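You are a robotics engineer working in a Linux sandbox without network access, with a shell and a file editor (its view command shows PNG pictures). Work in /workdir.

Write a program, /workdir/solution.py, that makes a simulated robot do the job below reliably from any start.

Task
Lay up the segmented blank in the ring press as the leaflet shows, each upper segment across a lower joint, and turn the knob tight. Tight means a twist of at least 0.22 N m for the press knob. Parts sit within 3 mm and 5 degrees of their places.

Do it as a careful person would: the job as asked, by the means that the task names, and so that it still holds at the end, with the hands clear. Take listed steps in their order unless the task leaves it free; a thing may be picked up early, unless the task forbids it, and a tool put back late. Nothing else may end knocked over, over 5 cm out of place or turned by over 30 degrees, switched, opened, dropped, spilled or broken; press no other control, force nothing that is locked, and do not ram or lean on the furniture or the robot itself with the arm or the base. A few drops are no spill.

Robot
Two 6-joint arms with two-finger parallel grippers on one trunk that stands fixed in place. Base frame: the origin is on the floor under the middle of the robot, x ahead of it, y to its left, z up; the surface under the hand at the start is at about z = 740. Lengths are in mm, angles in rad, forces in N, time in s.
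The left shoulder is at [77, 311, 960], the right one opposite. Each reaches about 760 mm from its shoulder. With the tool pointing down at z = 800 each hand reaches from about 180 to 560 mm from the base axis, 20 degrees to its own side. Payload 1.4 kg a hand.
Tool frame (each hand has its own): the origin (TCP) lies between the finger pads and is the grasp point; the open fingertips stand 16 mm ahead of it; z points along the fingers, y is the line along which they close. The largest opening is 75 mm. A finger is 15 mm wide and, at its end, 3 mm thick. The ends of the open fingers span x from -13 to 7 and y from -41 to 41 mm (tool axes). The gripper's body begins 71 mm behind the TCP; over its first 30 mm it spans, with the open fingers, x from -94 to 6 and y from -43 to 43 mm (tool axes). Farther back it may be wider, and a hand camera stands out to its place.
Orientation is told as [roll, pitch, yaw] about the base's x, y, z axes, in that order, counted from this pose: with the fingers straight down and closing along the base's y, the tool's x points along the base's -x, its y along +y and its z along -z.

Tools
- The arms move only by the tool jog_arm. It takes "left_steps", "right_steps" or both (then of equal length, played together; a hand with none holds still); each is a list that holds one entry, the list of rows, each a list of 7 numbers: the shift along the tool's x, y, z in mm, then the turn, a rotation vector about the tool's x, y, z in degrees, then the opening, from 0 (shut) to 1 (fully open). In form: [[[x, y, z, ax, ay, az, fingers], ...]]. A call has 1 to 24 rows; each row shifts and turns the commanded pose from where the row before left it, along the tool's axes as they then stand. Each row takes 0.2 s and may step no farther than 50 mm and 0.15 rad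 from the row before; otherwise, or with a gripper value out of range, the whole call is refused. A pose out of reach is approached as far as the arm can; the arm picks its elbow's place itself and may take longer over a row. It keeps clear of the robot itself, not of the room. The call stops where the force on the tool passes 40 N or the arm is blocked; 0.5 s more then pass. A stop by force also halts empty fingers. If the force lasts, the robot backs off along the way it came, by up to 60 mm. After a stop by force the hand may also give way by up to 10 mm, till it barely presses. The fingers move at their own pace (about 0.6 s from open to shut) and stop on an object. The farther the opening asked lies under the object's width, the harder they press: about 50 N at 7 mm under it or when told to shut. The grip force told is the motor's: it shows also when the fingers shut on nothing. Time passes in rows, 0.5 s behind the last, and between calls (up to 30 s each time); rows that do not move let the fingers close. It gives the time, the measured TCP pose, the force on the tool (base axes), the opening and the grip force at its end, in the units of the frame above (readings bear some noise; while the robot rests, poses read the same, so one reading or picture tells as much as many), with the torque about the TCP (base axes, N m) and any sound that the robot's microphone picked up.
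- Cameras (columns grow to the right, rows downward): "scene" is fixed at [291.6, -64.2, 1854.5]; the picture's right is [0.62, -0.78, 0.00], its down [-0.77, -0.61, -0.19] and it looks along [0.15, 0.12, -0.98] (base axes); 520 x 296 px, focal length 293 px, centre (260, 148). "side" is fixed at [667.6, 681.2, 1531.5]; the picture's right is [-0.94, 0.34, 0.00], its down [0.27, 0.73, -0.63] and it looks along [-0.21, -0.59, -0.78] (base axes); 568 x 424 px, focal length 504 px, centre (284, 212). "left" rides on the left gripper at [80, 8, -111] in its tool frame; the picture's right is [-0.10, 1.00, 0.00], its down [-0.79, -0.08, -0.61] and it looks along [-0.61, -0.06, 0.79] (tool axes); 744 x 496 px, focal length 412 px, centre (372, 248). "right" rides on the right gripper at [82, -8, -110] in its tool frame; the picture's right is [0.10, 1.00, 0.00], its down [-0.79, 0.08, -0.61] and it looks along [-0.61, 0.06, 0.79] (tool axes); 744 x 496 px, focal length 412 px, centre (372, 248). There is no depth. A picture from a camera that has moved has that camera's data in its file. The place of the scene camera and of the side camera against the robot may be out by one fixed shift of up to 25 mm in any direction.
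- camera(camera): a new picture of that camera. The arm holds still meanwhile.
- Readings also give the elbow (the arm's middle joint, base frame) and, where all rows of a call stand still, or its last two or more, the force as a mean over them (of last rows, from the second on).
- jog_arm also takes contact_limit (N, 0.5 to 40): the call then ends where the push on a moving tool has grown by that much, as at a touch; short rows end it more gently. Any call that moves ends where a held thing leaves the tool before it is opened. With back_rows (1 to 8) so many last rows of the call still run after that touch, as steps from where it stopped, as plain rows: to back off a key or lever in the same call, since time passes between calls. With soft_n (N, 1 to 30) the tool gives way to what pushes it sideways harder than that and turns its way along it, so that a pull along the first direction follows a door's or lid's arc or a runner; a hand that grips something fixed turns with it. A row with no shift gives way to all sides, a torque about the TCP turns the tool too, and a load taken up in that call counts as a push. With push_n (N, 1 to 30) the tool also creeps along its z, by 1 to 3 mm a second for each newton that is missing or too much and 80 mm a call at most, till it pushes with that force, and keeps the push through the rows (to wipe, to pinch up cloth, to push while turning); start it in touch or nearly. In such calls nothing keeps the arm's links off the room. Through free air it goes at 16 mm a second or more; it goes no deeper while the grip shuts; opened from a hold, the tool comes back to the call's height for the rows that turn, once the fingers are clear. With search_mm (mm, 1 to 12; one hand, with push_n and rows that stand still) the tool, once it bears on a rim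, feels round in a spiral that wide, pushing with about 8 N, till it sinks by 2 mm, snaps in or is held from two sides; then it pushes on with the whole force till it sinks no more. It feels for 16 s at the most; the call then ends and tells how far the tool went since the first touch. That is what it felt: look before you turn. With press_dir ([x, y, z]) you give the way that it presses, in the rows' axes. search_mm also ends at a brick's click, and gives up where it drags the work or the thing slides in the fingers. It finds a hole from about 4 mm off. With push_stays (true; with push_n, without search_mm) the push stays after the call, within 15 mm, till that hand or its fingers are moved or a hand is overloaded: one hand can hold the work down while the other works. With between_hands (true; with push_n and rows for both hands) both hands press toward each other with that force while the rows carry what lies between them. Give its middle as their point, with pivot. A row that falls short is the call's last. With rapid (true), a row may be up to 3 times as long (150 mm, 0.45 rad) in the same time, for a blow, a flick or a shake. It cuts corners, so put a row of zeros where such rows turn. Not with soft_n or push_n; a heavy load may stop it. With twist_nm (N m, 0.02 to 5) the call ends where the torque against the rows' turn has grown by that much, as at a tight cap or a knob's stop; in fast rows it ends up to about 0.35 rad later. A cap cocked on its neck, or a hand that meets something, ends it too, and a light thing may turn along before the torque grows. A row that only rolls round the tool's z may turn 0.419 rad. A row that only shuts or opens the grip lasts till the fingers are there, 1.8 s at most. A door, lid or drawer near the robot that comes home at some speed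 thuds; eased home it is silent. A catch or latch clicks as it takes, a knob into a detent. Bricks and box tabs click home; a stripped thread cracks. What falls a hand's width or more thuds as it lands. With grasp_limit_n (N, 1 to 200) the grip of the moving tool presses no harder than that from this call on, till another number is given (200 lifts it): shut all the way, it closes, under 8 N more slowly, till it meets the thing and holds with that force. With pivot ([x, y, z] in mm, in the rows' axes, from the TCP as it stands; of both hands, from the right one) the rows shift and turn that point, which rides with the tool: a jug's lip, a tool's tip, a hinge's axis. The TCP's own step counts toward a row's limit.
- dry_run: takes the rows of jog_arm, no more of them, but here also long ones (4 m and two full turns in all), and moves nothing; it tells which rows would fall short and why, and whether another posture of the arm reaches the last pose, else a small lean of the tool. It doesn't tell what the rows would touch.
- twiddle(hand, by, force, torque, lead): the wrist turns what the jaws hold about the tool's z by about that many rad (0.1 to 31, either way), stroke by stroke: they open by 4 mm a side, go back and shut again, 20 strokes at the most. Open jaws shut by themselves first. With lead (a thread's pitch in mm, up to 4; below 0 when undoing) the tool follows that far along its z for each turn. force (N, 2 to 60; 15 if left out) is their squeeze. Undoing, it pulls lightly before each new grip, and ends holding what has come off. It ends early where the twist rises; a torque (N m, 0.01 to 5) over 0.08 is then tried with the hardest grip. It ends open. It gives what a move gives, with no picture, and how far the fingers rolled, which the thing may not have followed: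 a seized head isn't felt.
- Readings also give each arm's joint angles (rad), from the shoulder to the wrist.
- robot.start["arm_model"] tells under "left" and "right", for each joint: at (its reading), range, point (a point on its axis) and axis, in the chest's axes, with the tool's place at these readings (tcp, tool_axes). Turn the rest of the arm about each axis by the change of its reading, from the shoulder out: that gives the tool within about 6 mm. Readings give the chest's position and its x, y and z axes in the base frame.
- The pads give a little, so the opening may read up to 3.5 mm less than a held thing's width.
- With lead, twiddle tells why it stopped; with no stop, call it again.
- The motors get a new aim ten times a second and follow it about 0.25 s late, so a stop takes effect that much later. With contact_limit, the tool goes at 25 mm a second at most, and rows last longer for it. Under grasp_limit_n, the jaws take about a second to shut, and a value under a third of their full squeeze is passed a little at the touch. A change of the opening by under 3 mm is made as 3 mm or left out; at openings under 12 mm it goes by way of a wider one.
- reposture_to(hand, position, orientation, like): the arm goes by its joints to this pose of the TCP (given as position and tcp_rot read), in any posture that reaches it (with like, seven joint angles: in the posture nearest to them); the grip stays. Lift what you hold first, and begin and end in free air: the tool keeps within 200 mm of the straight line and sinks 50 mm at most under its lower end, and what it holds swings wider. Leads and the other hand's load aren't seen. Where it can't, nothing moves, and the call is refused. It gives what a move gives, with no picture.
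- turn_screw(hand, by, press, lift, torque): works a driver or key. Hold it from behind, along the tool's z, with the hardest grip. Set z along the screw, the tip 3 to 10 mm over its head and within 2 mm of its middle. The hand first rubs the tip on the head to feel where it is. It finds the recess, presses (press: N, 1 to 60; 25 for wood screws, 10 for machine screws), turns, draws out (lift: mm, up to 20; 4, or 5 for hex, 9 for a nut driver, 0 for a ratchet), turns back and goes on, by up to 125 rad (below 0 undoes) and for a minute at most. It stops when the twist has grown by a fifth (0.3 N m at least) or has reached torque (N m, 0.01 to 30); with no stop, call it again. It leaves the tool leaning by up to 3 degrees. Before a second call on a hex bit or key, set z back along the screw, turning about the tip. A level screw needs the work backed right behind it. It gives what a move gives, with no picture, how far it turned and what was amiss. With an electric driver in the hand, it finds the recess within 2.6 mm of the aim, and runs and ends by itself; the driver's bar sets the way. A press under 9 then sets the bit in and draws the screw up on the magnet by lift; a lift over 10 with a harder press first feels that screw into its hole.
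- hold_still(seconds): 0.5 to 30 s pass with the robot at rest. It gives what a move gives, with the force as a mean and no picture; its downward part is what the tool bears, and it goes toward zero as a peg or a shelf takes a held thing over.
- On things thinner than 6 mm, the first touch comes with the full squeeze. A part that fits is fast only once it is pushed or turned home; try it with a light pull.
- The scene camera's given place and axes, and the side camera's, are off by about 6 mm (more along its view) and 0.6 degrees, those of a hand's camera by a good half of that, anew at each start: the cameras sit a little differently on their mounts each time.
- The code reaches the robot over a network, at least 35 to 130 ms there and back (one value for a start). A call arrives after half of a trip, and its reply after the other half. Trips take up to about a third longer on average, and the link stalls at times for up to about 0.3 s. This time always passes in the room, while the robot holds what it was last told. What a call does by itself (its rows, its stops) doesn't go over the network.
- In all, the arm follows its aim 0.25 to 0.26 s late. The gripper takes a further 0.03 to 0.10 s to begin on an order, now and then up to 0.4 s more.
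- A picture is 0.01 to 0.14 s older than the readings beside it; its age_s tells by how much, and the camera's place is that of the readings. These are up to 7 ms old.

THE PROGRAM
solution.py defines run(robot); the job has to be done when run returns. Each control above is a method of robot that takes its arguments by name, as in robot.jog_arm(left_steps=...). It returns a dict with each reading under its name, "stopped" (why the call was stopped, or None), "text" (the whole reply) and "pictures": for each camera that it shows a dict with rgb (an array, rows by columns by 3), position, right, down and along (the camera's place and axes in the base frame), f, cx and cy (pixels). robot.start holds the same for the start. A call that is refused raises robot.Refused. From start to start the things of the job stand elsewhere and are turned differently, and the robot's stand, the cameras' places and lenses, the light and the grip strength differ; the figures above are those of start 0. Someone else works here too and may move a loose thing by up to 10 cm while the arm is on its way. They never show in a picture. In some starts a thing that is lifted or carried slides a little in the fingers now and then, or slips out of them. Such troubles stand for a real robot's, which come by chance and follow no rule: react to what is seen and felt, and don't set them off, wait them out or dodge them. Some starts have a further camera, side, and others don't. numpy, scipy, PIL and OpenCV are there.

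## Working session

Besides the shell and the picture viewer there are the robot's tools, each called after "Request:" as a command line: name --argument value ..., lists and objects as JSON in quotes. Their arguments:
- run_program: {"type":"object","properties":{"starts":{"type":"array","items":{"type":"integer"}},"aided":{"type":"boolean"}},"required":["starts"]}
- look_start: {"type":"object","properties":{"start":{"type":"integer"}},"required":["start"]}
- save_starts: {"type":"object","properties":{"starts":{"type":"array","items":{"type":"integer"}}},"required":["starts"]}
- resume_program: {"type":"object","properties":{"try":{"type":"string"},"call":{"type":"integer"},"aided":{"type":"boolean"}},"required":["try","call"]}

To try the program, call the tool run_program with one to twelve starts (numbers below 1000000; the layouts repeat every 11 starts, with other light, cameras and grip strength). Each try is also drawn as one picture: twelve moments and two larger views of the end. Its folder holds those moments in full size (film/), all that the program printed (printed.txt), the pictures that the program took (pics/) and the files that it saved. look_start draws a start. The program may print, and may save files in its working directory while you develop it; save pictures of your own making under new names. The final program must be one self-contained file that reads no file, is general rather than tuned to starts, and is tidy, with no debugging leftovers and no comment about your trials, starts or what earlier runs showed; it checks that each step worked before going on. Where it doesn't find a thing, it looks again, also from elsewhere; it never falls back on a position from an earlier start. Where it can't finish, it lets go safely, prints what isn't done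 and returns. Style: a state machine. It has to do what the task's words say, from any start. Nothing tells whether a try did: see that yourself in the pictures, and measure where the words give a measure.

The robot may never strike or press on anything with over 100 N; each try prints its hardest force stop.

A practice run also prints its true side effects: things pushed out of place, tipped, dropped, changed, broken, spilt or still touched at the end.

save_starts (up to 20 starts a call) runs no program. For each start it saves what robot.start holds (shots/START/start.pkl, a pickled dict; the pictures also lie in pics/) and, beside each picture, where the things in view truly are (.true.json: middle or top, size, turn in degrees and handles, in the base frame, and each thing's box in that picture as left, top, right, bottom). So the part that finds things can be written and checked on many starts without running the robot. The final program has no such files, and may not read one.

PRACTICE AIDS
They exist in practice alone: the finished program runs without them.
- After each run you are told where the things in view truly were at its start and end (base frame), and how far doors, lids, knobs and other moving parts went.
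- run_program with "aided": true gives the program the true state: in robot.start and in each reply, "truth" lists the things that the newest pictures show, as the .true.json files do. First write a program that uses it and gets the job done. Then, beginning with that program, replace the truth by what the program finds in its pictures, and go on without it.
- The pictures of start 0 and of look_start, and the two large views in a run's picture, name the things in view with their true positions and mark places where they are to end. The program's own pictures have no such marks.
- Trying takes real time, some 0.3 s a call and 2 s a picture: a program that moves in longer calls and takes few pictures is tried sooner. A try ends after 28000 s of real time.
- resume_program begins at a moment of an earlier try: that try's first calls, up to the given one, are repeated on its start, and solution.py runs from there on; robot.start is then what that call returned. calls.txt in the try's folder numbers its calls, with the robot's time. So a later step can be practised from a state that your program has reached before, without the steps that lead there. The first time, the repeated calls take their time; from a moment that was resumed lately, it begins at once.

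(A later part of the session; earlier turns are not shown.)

View /workdir/tmp/m.png

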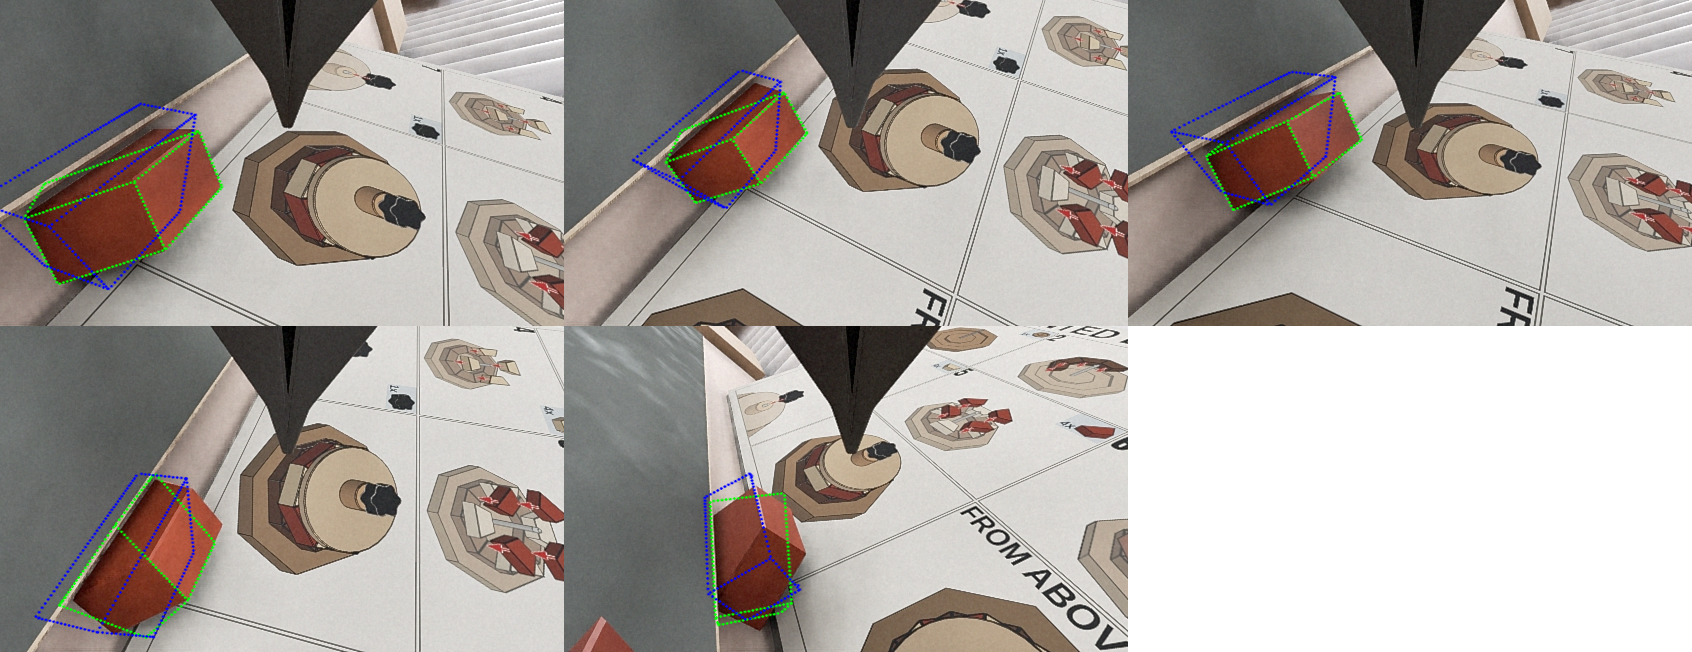

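```bash
cd /workdir && ls src && wc -l src/*
```

```text
arm.py
choose.py
colour.py
devarm.py
grasp.py
job.py
kin.py
plan.py
scene.py
shapes.py
skills.py
vis.py
   238 src/arm.py
   275 src/choose.py
    69 src/colour.py
    63 src/devarm.py
    34 src/grasp.py
   242 src/job.py
   160 src/kin.py
   123 src/plan.py
   368 src/scene.py
    97 src/shapes.py
   655 src/skills.py
   291 src/vis.py
  2615 total
```

```bash
cd /workdir && cat src/job.py
```

```text
# --------------------------------------------------------------------------- the job

class Job:
    """The state machine: each state does its part and returns the next state, or None at the end."""
    MOST_STATES, MOST_FAILURES, MOST_SEARCHES = 500, 12, 27

    def __init__(self, worker):
        self.worker, self.scene = worker, worker.scene
        self.planner = Planner(self.scene)
        self.transfer, self.press_goal = None, None
        self.inspected, self.tight, self.undone = set(), False, "the work took too many steps"
        self.calibrations = self.searches = self.troubles_in_a_row = 0
        self.spot = np.array([570, 0, MAT_Z])

    def run(self, state):
        for _ in range(self.MOST_STATES):
            if state is None:
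                break
            try:
                LOG("state", state.__name__)
                state = state()
                self.troubles_in_a_row = 0
            except Trouble as trouble:
                LOG("TROUBLE", trouble)
                self.troubles_in_a_row += 1
                state = self.recover if self.troubles_in_a_row < 6 else self.give_up(trouble)
            if STOP(self): break  # dev
        self.finish()

    def give_up(self, why):
        self.undone = why

    def calibrate(self):
        self.calibrations += 1
        if self.worker.calibrate() or self.calibrations > 3:
            return self.survey if self.scene.press is not None else self.give_up("the press was not found")
        return self.calibrate

    def survey(self):
        self.worker.survey()
        LOG("FOUND", len(self.scene.things), [k.name for k in self.scene.missing()])
        return self.choose

    def search(self):
        """Looks on the press, or where the table has been seen least."""
        self.searches += 1
        if self.searches % 3 == 0:
            self.worker.look_over_press(self.scene.arms[self.searches % 2])
        else:
            self.worker.look_over(self.scene.least_seen(self.spot), vary=1.0)
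        LOG("SEARCH", [k.name for k in self.scene.missing()])
        return self.choose

    def choose(self):
        """Decides what has to be done next."""
        save(self.worker, self)  # dev
        scene, planner = self.scene, self.planner
        self.transfer, seats = None, scene.next_seats()
        if not seats:
            return self.tighten
        for thing in [scene.press, *scene.things]:
            if thing.failures > self.MOST_FAILURES:
                return self.give_up(f"the {thing.kind.name} could not be handled")
        kind = seats[0].kind
        things = [t for t in scene.loose if t.kind is kind]
        if not scene.missing():
            self.searches = 0
        elif self.searches < (self.MOST_SEARCHES // 3 if things else self.MOST_SEARCHES):
            return self.search
        if not things:
            return self.give_up(f"no further {kind.name} was found")
        if scene.strays:
            stray = max(scene.strays, key=lambda t: t.p[2] - 5 * t.failures)
            return self.bring([stray], scene.seats_for(stray, seats))
        if kind in (MAPLE, PADAUK, TOP_PLATE) and kind not in self.inspected and not any(t.kind is kind for t in scene.laid):
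            return self.inspect
        if self.press_goal is None and planner.press_ease(scene.press.T[None])[0] < 15 - 2 * scene.press.failures:
            self.press_goal = planner.working_pose()
        if self.press_goal is not None:
            blockers = planner.blockers(self.press_goal)
            return self.shift_aside(blockers[0]) if blockers else self.draw_press
        for thing in scene.loose:
            if thing.failures < self.MOST_FAILURES / 2 and (not thing.upright or planner.handiness(thing) < 0.3):
                return self.shift_aside(thing)
        return self.bring(things, seats)

    def bring(self, things, seats):
        """Has one of the things laid in one of the seats, or else put where it can be taken from."""
        ready = [t for t in things if seats and t.kind is seats[0].kind and t.upright]
        self.transfer = self.planner.direct(ready, seats) if ready else None
        if self.transfer is not None:
            return self.pick
        return self.shift_aside(min(things, key=lambda t: norm(t.p - self.scene.press.p) + 100 * t.failures))

    def staging(self, thing, begun=None):
        scene = self.scene
        seats = next(step for step in [scene.next_seats(), *map(scene.open_seats, LEAFLET)] if step and step[0].kind is thing.kind)
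        return self.planner.staging(thing, seats, scene.press.T if self.press_goal is None else self.press_goal, begun)

    def shift_aside(self, thing):
        """Has the thing put on a free spot, or raked if it cannot be grasped."""
        thing.failures += 0.5
        self.transfer = self.staging(thing)
        if self.transfer is not None:
            return self.pick
        self.transfer, self.spot = Transfer(thing), thing.p
        if thing in self.scene.strays and self.scene.press.failures < self.MOST_FAILURES / 3:
            self.scene.press.failures += 1
            raise Trouble(f"the {thing.kind.name} on the press cannot be grasped")
        return self.rake

    def pick(self):
        transfer = self.transfer
        self.spot = transfer.thing.p
        LOG("pick", transfer.thing.kind.name[:3], transfer.thing.p.round(), transfer.arm.name, transfer.grasp, transfer.seat and SEATS.index(transfer.seat))
        self.worker.pick(transfer.arm, transfer.thing, transfer.grasp)
        if transfer.seat is None:
            return self.put_down
        return {TOP_PLATE: self.lay_plate, STAR_KNOB: self.start_knob}.get(transfer.thing.kind, self.lay_segment)

    def put_down(self):
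        transfer = self.transfer
        self.spot, goal = transfer.T[:3, 3], transfer.T @ transfer.grasps.T[transfer.grasp]
        if transfer.T[2, 2] > 0.8:
            self.worker.put_down(transfer.arm, goal, transfer.T @ transfer.in_stance)
        else:
            self.worker.tip_over(transfer.arm, goal, transfer.T[:3, 2])
            self.worker.look_over(self.spot, 40)
            LOG("TIPPED", *[(t.p - self.spot, round(tilt_of(t.T) / DEG)) for t in self.scene.loose if norm(t.p - self.spot) < 60])
        LOG("STAGED", transfer.thing.kind.name[:3], transfer.thing.p.round())
        return self.choose

    def lay_segment(self):
        self.inspected.clear()
        self.spot = self.scene.press.p
        self.worker.lay_segment(self.transfer.arm, self.transfer.seat)
        return self.choose

    def inspect(self):
        if self.worker.inspect(max(t.seat.layer for t in self.scene.laid)):
            self.inspected.add(self.scene.next_seats()[0].kind)
        return self.choose

    def lay_plate(self):
        arm, seat = self.transfer.arm, self.transfer.seat
        self.spot = self.scene.press.p
        self.worker.lay_plate(arm, seat, self.planner.best_turn(arm, seat))
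        return self.choose

    def start_knob(self):
        arm, seat = self.transfer.arm, self.transfer.seat
        start, length, _ = self.planner.swing(arm, inv(arm.in_hand), seat.travel + 22)
        if not length:
            raise Trouble("the knob is held in a way that does not reach the rod")
        self.spot = self.scene.press.p
        self.worker.start_knob(arm, seat, start, length)
        return self.choose

    def tighten(self):
        knob = self.scene.the(STAR_KNOB)
        self.transfer, self.spot = Transfer(knob), self.scene.press.p
        arm, G, start, length = self.planner.knob_stroke()
        prop = self.planner.prop(arm, G, start, length) if length else None
        if prop is None or knob.failures > self.MOST_FAILURES:
            return self.give_up("the knob could not be turned")
        PROBE(self, "before")  # dev
        self.worker.tighten(arm, G, start, length, prop)
        self.tight = True
        LOG("TIGHT", self.worker.turned)
        PROBE(self, "after")  # dev
        return None

    def rake(self):
        thing = self.transfer.thing
        plan = self.planner.rake(thing)
        if plan is None:
            raise Trouble(f"the {thing.kind.name} is out of reach")
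        before = thing.p  # dev
        LOG("RAKE", thing.kind.name[:3], thing.p.round(), round(tilt_of(thing.T) / DEG), plan[0].name, plan[2][:2].round(), round(tilt_of(plan[1]) / DEG))
        self.worker.rake(thing, *plan)
        self.worker.look_over(thing.p, 30, vary=0.5)
        LOG("  NOW", *[(t.p - before, round(tilt_of(t.T) / DEG)) for t in self.scene.loose if t.kind is thing.kind and norm(t.p - thing.p) < 80])
        return self.choose

    def draw_press(self):
        self.transfer, self.press_goal = self.planner.rod_grasp(self.press_goal), None
        self.spot = self.scene.press.p
        self.scene.press.failures += 1
        if self.transfer is None:
            raise Trouble("the press is out of reach")
        self.worker.draw_press(self.transfer.arm, self.transfer.grasp, self.transfer.T)
        return self.choose

    def recover(self):
        """After any trouble: frees the hands and looks again at the press and at the place of the trouble."""
        scene, worker, transfer = self.scene, self.worker, self.transfer
        if scene.press is None:
            return self.calibrate
        if transfer is not None:
            transfer.thing.failures += 1
        for arm in scene.arms:
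            if arm.held is not None and arm.width < 12:
                LOG("LOST", arm.held.kind.name)
                scene.forget([arm.held])
                self.spot, arm.held = arm.T[:3, 3] * (1, 1, 0) + MAT_Z * UP, None
                scene.unseen[:] = 1.0
            worker.clear(arm)
        if transfer is not None and transfer.arm is not None and transfer.arm.held is not None:
            if self.staging(transfer.thing, transfer) is None:
                return self.give_up(f"there is no room to put the {transfer.thing.kind.name} down")
            return self.put_back
        return self.look_again

    def put_back(self):
        self.put_down()
        return self.look_again

    def look_again(self):
        scene = self.scene
        self.transfer, self.searches = None, 0
        self.inspected.clear()
        scene.forget(scene.strays)
        if norm((self.spot - scene.press.p)[:2]) > 90:
            self.worker.look_over(self.spot, 35, vary=1.0)
        self.worker.look_over_press(scene.arms[self.worker.random.integers(2)])
        return self.choose

    def finish(self):
        """Takes the hands away, empty, and tells what is not done."""
        for arm in self.scene.arms:
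            try:
                self.worker.clear(arm)
                if arm.held is not None:
                    self.worker.set_aside(arm)
                self.worker.park(arm)
            except Trouble as trouble:
                print(f"The {arm.name} hand is not clear: {trouble}.")
        if not self.tight:
            left = [seat.kind.name for step in LEAFLET for seat in self.scene.open_seats(step)]
            print(f"Not done: {self.undone}. Not laid: {', '.join(left) or 'nothing'}. The knob is not known to be tight.")
```

```bash
cd /workdir && cat src/scene.py
```

```text
# --------------------------------------------------------------------------- what stands where

class Kind:
    """A sort of thing: shape, grasps, colour, number, the radii of its patch in a picture, and the ways it lies."""

    def __init__(self, name, shape, grasps, material, number, radii, yaws, sides=()):
        self.name, self.shape, self.grasps = name, shape, grasps
        self.material, self.number, self.radii = material, number, radii
        self.upright = about(2, np.array(yaws) * DEG)
        self.rests = np.concatenate([self.upright] + [about(2, np.array(turns) * DEG) @ R for R, turns in sides])


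SEGMENT_SIDES = [(about(0, -90 * DEG), range(0, 180, 15)), (about(0, 90 * DEG), range(0, 180, 15)),
                 (about(1, 90 * DEG) @ about(2, MITRE), range(0, 360, 20))]
SEGMENT_ASKEW = np.concatenate([about(2, np.arange(0, 360, 20) * DEG) @ about(1, math.acos(1 - k / 50)) @ about(2, 2.4 * k)
                                for k in range(51)])
WALNUT = Kind("walnut segment", SEGMENT, SEGMENT_GRASPS, "walnut", 8, (7.5, 30), range(0, 360, 15), SEGMENT_SIDES)
MAPLE = Kind("maple segment", SEGMENT, SEGMENT_GRASPS, "pale", 4, (6.5, 26), range(0, 360, 15), SEGMENT_SIDES)
PADAUK = Kind("padauk segment", SEGMENT, SEGMENT_GRASPS, "padauk", 4, (6.5, 30), range(0, 360, 15), SEGMENT_SIDES)
TOP_PLATE = Kind("plate", PLATE, PLATE_GRASPS, "pale", 1, (18, 75), [0])
STAR_KNOB = Kind("knob", KNOB, KNOB_GRASPS, "black", 1, (7, 26), range(0, 60, 15),
                 [(about(0, 27 * DEG), range(0, 360, 30))])
RING_PRESS = Kind("press", PRESS, ROD_GRASPS, "pale", 1, (24, 100), (0, 22))
PARTS = [TOP_PLATE, PADAUK, WALNUT, MAPLE, STAR_KNOB]


class Seat:
    """The place of a part in the press's frame, and how far it is under the rod's end; layers count from the trough up."""

    def __init__(self, kind, layer, degrees=0.0):
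        self.kind, self.layer = kind, layer
        if kind.shape is SEGMENT:
            self.T = pose(about(2, degrees * DEG)) @ pose(about(2, -90 * DEG), (RING_RADIUS, 0, BED + THICK * (layer + 0.5)))
        else:
            self.T = shift((BED + 2 * THICK + PLATE_TOP * (layer - 2)) * UP)
        self.travel = ROD_TOP - self.T[2, 3]

    def near(self, along=0.0, out=0.0, up=0.0, tip=0.0, end=0.0):
        """A pose beside the seat, with the outer edge raised by tip and the right end lowered by end (degrees)."""
        return self.T @ pose(about(0, tip * DEG) @ about(1, end * DEG), (along, out, up))

    def adjoins(self, other):
        return other is not self and other.layer == self.layer and norm(other.T[:3, 3] - self.T[:3, 3]) < 45


# The leaflet's steps; angles count anticlockwise from the side of the press that is farthest from the robot.
LEAFLET = [[Seat(WALNUT, 0, 0)], [Seat(WALNUT, 0, a) for a in (45, 90, 135)],
           [Seat(WALNUT, 0, a) for a in (180, 225, 270, 315)],
           [Seat(MAPLE, 1, 22.5 + a) for a in (0, 90, 180, 270)],
           [Seat(PADAUK, 1, 67.5 + a) for a in (0, 90, 180, 270)],
           [Seat(TOP_PLATE, 2)], [Seat(STAR_KNOB, 3)]]


class Thing:
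    """A thing with its pose, the trust in that pose, and its seat in the press once it is laid."""

    def __init__(self, kind, T, trust=0.0):
        self.kind, self.shape, self.T, self.trust = kind, kind.shape, T, trust
        self.seat = None
        self.failures = 0

    @property
    def p(self):
        return self.T[:3, 3]

    @property
    def body(self):
        return self.shape.solids, self.T, 0.5

    @property
    def upright(self):
        return self.T[2, 2] > 0.8

    @property
    def grasps(self):
        return EDGEWISE_GRASPS if self.shape is SEGMENT and not self.upright else self.kind.grasps

    @property
    def stance(self):
        """The frame of its grasps: a segment is taken by its faces if it lies on edge, and level if it leans in the press."""
        if self.grasps is EDGEWISE_GRASPS:
            across = self.T[:3, 2]
            along = unit(np.cross(across, UP))
            return pose(np.c_[along, across, np.cross(along, across)], self.p)
        if self.shape is SEGMENT and self.p[2] > MAT_Z + 18 and self.T[2, 2] > 0.93:
            return pose(about(2, yaw_of(self.T)), self.p)
        return self.T

    @property
    def in_stance(self):
        """Its pose in that frame once the fingers have squared it up."""
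        return inv(self.stance) @ self.T if self.grasps is EDGEWISE_GRASPS else np.eye(4)


class Scene:
    """The arms, the press with what is laid in it, the loose parts and the furniture around them."""

    def __init__(self, robot):
        self.arms = [Arm(robot, "left"), Arm(robot, "right")]
        self.press, self.things, self.first_sighting = None, [], None
        self.home = pose(WORLD, (570, 0, MAT_Z))
        self.given = self.home
        self.grid = np.mgrid[250:751:25, -550:551:25, 0:1].reshape(3, -1).T.astype(float)
        self.unseen = np.ones(len(self.grid))

    @property
    def spots(self):
        """Points all over the part of the table where things may lie."""
        return self.grid + (0, self.home[1, 3], MAT_Z + 10)

    @property
    def loose(self):
        held = [arm.held for arm in self.arms]
        return [t for t in self.things if t.seat is None and t not in held]

    @property
    def laid(self):
        return [t for t in self.things if t.seat is not None]

    @property
    def strays(self):
        """The things that lie on the press, but not in a seat."""
        return [t for t in self.loose if norm((t.p - self.press.p)[:2]) < 92]

    def open_seats(self, seats):
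        taken = [t.seat for t in self.things]
        return [seat for seat in seats if seat not in taken]

    def next_seats(self):
        """The seats that may be filled now; the lower ring grows from its ends, so that only its last gap is tight."""
        seats = next(filter(None, map(self.open_seats, LEAFLET)), [])
        return [s for s in seats if s.layer == 0 and any(s.adjoins(t.seat) for t in self.laid)] or seats

    def seats_for(self, stray, seats):
        """Of the seats, the one that is nearest to the stray, unless another stray is in its way."""
        places = np.array([apply(self.press.T, seat.T[:3, 3]) for seat in seats])
        nearest = norm(places - stray.p).argmin()
        return [] if any(norm(t.p - places[nearest]) < 34 for t in self.strays if t is not stray) else [seats[nearest]]

    def forget(self, things):
        self.things = [t for t in self.things if t not in things]

    def the(self, kind):
        return next(t for t in self.things if t.kind is kind)

    def other(self, arm):
        return self.arms[arm is self.arms[0]]

    def on_mat(self, pts, margin=0.0):
        return (np.abs(pts[..., :2] - self.home[:2, 3]) < MAT_HALF - margin).all(-1)

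    def ground(self, pts):
        return np.where(self.on_mat(pts), MAT_Z, TABLE_Z)

    def bodies(self, *left_out):
        return [t.body for t in [self.press] + self.things if t is not None and t not in left_out]

    def view(self, arm, picture):
        other = self.other(arm)
        return View(picture, arm.T @ arm.mount, hand_bodies(arm.T, arm.width) + whole_hand(other.side, other.T, other.width))

    def look(self, arm):
        return self.view(arm, arm.picture())

    def move_press(self, T):
        for thing in self.laid:
            thing.T = rigid(T @ inv(self.press.T) @ thing.T)
        self.press.T = rigid(T)

    def sight_press(self, view):
        """The best fit of the press, sought where it was and at the broad pale patches of the view."""
        others, best = self.bodies(self.press), Fit(self.home)
        for start in self.press_guesses(view):
            middle = start[:3, 3]
            ray, reach = unit(middle - view.eye), int(32 * view.scale_at(middle))
            turns = [rot(ray * roll * DEG) @ about(2, yaw * DEG) for roll in (0, -4, 4) for yaw in (0, -7, 7)]
            guesses = [pose(R @ start[:3, :3], middle + ray * depth) for R in turns for depth in (0, -14, 14)]
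            fit = search(view, PRESS, guesses, reach, (30, 30, 20, 4, 4, 8), others, keep=5)
            for _ in range(2):
                if 0.3 < fit.quality < 0.76:
                    guesses = [shift(ray * depth) @ fit.T for depth in (0, -4, 4, -9, 9)]
                    fit = search(view, PRESS, guesses, reach // 3, (30, 30, 20, 4, 4, 8), others, keep=5)
            best = max(best, fit, key=lambda fit: fit.quality)
            if best.quality > 0.7:
                break
        return best

    def press_guesses(self, view):
        if self.press is not None:
            yield from self.press.T @ pose(RING_PRESS.rests)
        colours = self.colours(view)
        for spot in colours.patches(RING_PRESS.material, colours.free, RING_PRESS.radii)[:3]:
            yield from pose(RING_PRESS.rests, (*spot[:2], MAT_Z))

    def colours(self, view):
        return Colours(view, self.on_mat, self.on_table)

    def on_table(self, pts):
        x, y = pts[..., 0] - self.home[0, 3], np.abs(pts[..., 1] - self.home[1, 3])
        return (x > -380) & (x < 192) & (y < 600)

    def may_lie(self, pts):
        """Whether the points are on the table and off the boards at its sides."""
        boards = (pts[..., 0] > self.home[0, 3] - 75) & (np.abs(pts[..., 1] - self.home[1, 3]) > 452)
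        return self.on_table(pts) & ~boards

    def in_sight(self, view, thing):
        """The share of a thing that the view should show."""
        return view.sees(apply(thing.T, thing.shape.corners), self.bodies(thing)).mean()

    def hover(self, shape, T):
        """How far above the mat or the table a shape is."""
        pts = apply(T, shape.dots)
        return (pts[..., 2] - self.ground(pts)).min(-1)

    def lying(self, kind, spot):
        """The poses in which the kind may lie at the spot, leaning ones too at the mat's edge."""
        turns, beyond = [kind.rests], np.abs(spot[:2] - self.home[:2, 3]) - MAT_HALF
        if abs(beyond.max()) < kind.shape.radius:
            outward = WORLD[beyond.argmax()] * np.sign(spot - self.home[:3, 3])
            turns += [rot(np.cross(UP, outward) * lean * DEG) @ kind.upright for lean in (12, 23)]
        T = pose(np.concatenate(turns), spot)
        return shift(-self.hover(kind.shape, T)[:, None] * UP) @ T

    def identify(self, colours, open_pixels, kind, spot, others):
        """The best fit of the kind to the patch of colour at the spot."""
        view, shape, best = colours.view, kind.shape, Fit(None)
        for T in colours.matches(kind.material, open_pixels, shape, self.lying(kind, spot))[:8]:
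            ray = T[:3, 3] - view.eye
            T = shift(-ray / ray[2] * self.hover(shape, T)) @ T
            fit = refine(view, shape, T, (9, 9, 1.2, 3, 3, 15), others, reaches=(9, 7, 5, 4, 3, 2.2, 1.6, 1.6))
            fit.quality *= min(1.0, fit.seen / 0.65) / (1 + (self.hover(shape, fit.T) / 12) ** 2)
            if fit.quality > best.quality:
                inside, around = colours.shares(kind.material, open_pixels, (shape.solids, fit.T, 0))
                fit.quality *= min(1.0, inside / 0.55) * min(1.0, 1.3 - around)
                best = max(best, fit, key=lambda fit: fit.quality)
        return best

    def detect_seated(self, colours):
        """The segments that lie in or near the seats that are next to be filled."""
        view, fixed, found = colours.view, self.bodies(*self.strays), []
        open_pixels = colours.free & ~view.mask([t.body for t in self.laid if t.seat.layer], 2)
        for seat in next(filter(None, map(self.open_seats, LEAFLET[:5])), []):
            guesses = [self.press.T @ turned(seat.near(up=up), turn) for up in (0, 4) for turn in (0, -10, 10)]
            if colours.shares(seat.kind.material, open_pixels, (SEGMENT.solids, guesses[0], 0))[0] > 0.5:
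                fit = search(view, SEGMENT, guesses, int(8 * view.scale_at(self.press.p)), (6, 6, 3, 8, 8, 10), fixed)
                if fit.quality * min(1.0, fit.seen / 0.55) > 0.55:
                    found.append(Thing(seat.kind, fit.T, fit.quality))
        return found

    def detect(self, colours):
        """The loose things that a view shows."""
        view, found = colours.view, self.detect_seated(colours)
        fixed = self.bodies(*self.loose)
        for kind in PARTS:
            bodies = fixed + [thing.body for thing in found]
            open_pixels = colours.free & ~view.mask(bodies, 4)
            for spot in colours.patches(kind.material, open_pixels, kind.radii)[:12]:
                if open_pixels[tuple(np.round(view.project(spot)).astype(int)[::-1])]:
                    fit = self.identify(colours, open_pixels, kind, spot, bodies)
                    if fit.quality > 0.48 and self.may_lie(fit.T[:3, 3]) and self.gap(kind.shape, fit.T, fixed) > -7:
                        found.append(Thing(kind, fit.T, fit.quality - norm(spot - view.eye) / 2500))
                        bodies = bodies + [found[-1].body]
                        open_pixels = open_pixels & ~view.mask(bodies[-1:], 4)
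        return found

    def detect_askew(self, colours, kind):
        """A segment of the kind that lies anyhow, on the press or against other things; or None."""
        view, known = colours.view, self.bodies()
        alike = view.mask([t.body for t in self.things if t.kind.material == kind.material], 3)
        coloured = colours.masks[kind.material] & ~alike
        if kind.material == RING_PRESS.material:
            coloured &= ~colours.plain(view.mask([self.press.body], 3) & ~view.mask(self.bodies(self.press)))
            open_pixels = colours.free & (coloured | ~view.mask(known, 3))
        else:
            open_pixels = colours.free & (coloured | ~view.mask(self.bodies(self.press), 3))
        best = Fit(None)
        for spot in colours.patches(kind.material, open_pixels, (4.5, 30))[:3]:
            ray = (spot - view.eye) / (spot - view.eye)[2]
            poses = colours.matches(kind.material, open_pixels, SEGMENT, pose(SEGMENT_ASKEW, spot + 14 * ray))[:70]
            guesses = [shift(rise * (T[:3, 3] - view.eye) / (T[2, 3] - view.eye[2])) @ T for T in poses for rise in (-12, 0, 14, 30)]
            guesses = [T for T in guesses if -7 < self.gap(SEGMENT, T, known) < 9]
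            if guesses:
                fit = search(view, SEGMENT, guesses, 7, (10, 10, 10, 12, 12, 12), known, keep=14)
                fit = max(fit, refine(view, SEGMENT, fit.T, (10, 10, 10, 12, 12, 12), known), key=lambda fit: fit.quality)
                inside = colours.shares(kind.material, open_pixels, (SEGMENT.solids, fit.T, 0))[0]
                fit.quality *= min(1.0, fit.seen / 0.55) * min(1.0, inside / 0.6)
                fit.quality /= 1 + (self.gap(SEGMENT, fit.T, known) / 14) ** 2
                best = max(best, fit, key=lambda fit: fit.quality)
        if best.quality < 0.5 or not self.may_lie(best.T[:3, 3]):
            return None
        return Thing(kind, best.T if best.T[2, 2] > 0 else best.T @ pose(about(1, math.pi)), best.quality - 0.15)

    def gap(self, shape, T, bodies):
        """How far a shape is from the ground or the nearest of the bodies; below zero if it reaches into one."""
        pts = apply(T, shape.dots)
        near = [(s, inv(B)) for solids, B, _ in bodies if norm(B[:3, 3] - T[:3, 3]) < 150 for s in solids]
        return min([self.hover(shape, T)] + [s.distance(apply(back, pts)).min() for s, back in near])

    def take_stock(self, view, thorough=False):
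        """Brings the loose things up to date with a view: better poses, new things and things that are gone."""
        colours = self.colours(view)
        around = self.spots[:, None] + circle(28, 4, 0)
        shown = view.sees(around.reshape(-1, 3), [self.press.body]).reshape(-1, 4).all(1)
        self.unseen *= np.where(shown, np.clip((norm(self.spots - view.eye) - 330) / 300, 0.1, 1.0), 1.0)
        for thing in self.loose:
            if norm(thing.p - view.eye) < 500 and self.in_sight(view, thing) > 0.7:
                if colours.shares(thing.kind.material, colours.free, thing.body)[0] < 0.25:
                    self.things.remove(thing)
        for new in self.detect(colours):
            old = [t for t in self.loose if norm(t.p - new.p) < (25 if t.kind is new.kind else 15)]
            if all(t.trust < new.trust for t in old):
                new.failures = max([t.failures for t in old], default=0)
                self.things = [t for t in self.things if t not in old] + [new]
        for kind in PARTS:
            while sum(t.kind is kind for t in self.things) > kind.number:
                self.things.remove(min((t for t in self.loose if t.kind is kind), key=lambda t: t.trust))
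        for kind in self.missing():
            if thorough and kind.shape is SEGMENT:
                self.things += filter(None, [self.detect_askew(colours, kind)])

    def least_seen(self, near):
        """The spot around which the most table has not been seen well, spots near the given one coming first."""
        spots = self.spots
        wanted = self.unseen * (norm(spots - self.press.p) > 90) * self.may_lie(spots)
        close = norm(spots[:, None] - spots) < 90
        best = (close @ wanted / (250 + norm(spots - near))).argmax()
        self.unseen[close[best]] *= 0.5
        return spots[best]

    def missing(self):
        return [kind for kind in PARTS if sum(t.kind is kind for t in self.things) < kind.number]


def find_mount(arm, picture):
    """The true place of the hand's camera, from the outline of the open fingers."""
    view = View(picture, arm.nominal_mount)
    guesses = [shift(arm.nominal_mount[:3, 2] * depth) for depth in (-8, -4, 0, 4, 8)]
    fit = search(view, finger_outline(arm.width), guesses, 24, (4, 4, 4, 0.3, 0.3, 0.3))
    return Fit(inv(fit.T) @ arm.nominal_mount, fit.quality)


def squared_up(T, yaw=0.0):
    """Of the eight poses in which the press looks the same, the one that is turned most nearly by the yaw."""
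    return T @ pose(about(2, wrap(yaw_of(T) - yaw, 2 * MITRE) + yaw - yaw_of(T)))


def calibrate(arms, sightings):
    """Sets the arms' errors so that all sightings (arm, joints, press in the camera's frame) agree.

    Returns the pose of the press and how far (mm) each sighting still is from it.
    """
    def press_at(x):
        return pose(about(2, x[22] * DEG), (x[20], x[21], MAT_Z))

    def residuals(x):
        for arm, scores in zip(arms, x[:20].reshape(2, 10)):
            arm.set_errors(arm.USUAL_ERRORS + scores * arm.ERROR_SPREAD)
        misses = [difference(press_at(x), arm.kin.forward(joints + arm.bend(joints)) @ arm.mount @ seen)
                  for arm, joints, seen in sightings]
        return np.r_[(np.array(misses) / [1.0, 1.0, 0.7, 0.22 * DEG, 0.22 * DEG, 0.35 * DEG]).ravel(), x[:20]]

    arm, joints, seen = sightings[0]
    first = arm.kin.forward(joints) @ arm.mount @ seen
    best = least_squares(residuals, np.r_[np.zeros(20), first[:2, 3], yaw_of(first) / DEG], loss="soft_l1", f_scale=2.0)
    return press_at(best.x), norm(residuals(best.x)[:-20].reshape(-1, 6)[:, :3])
```

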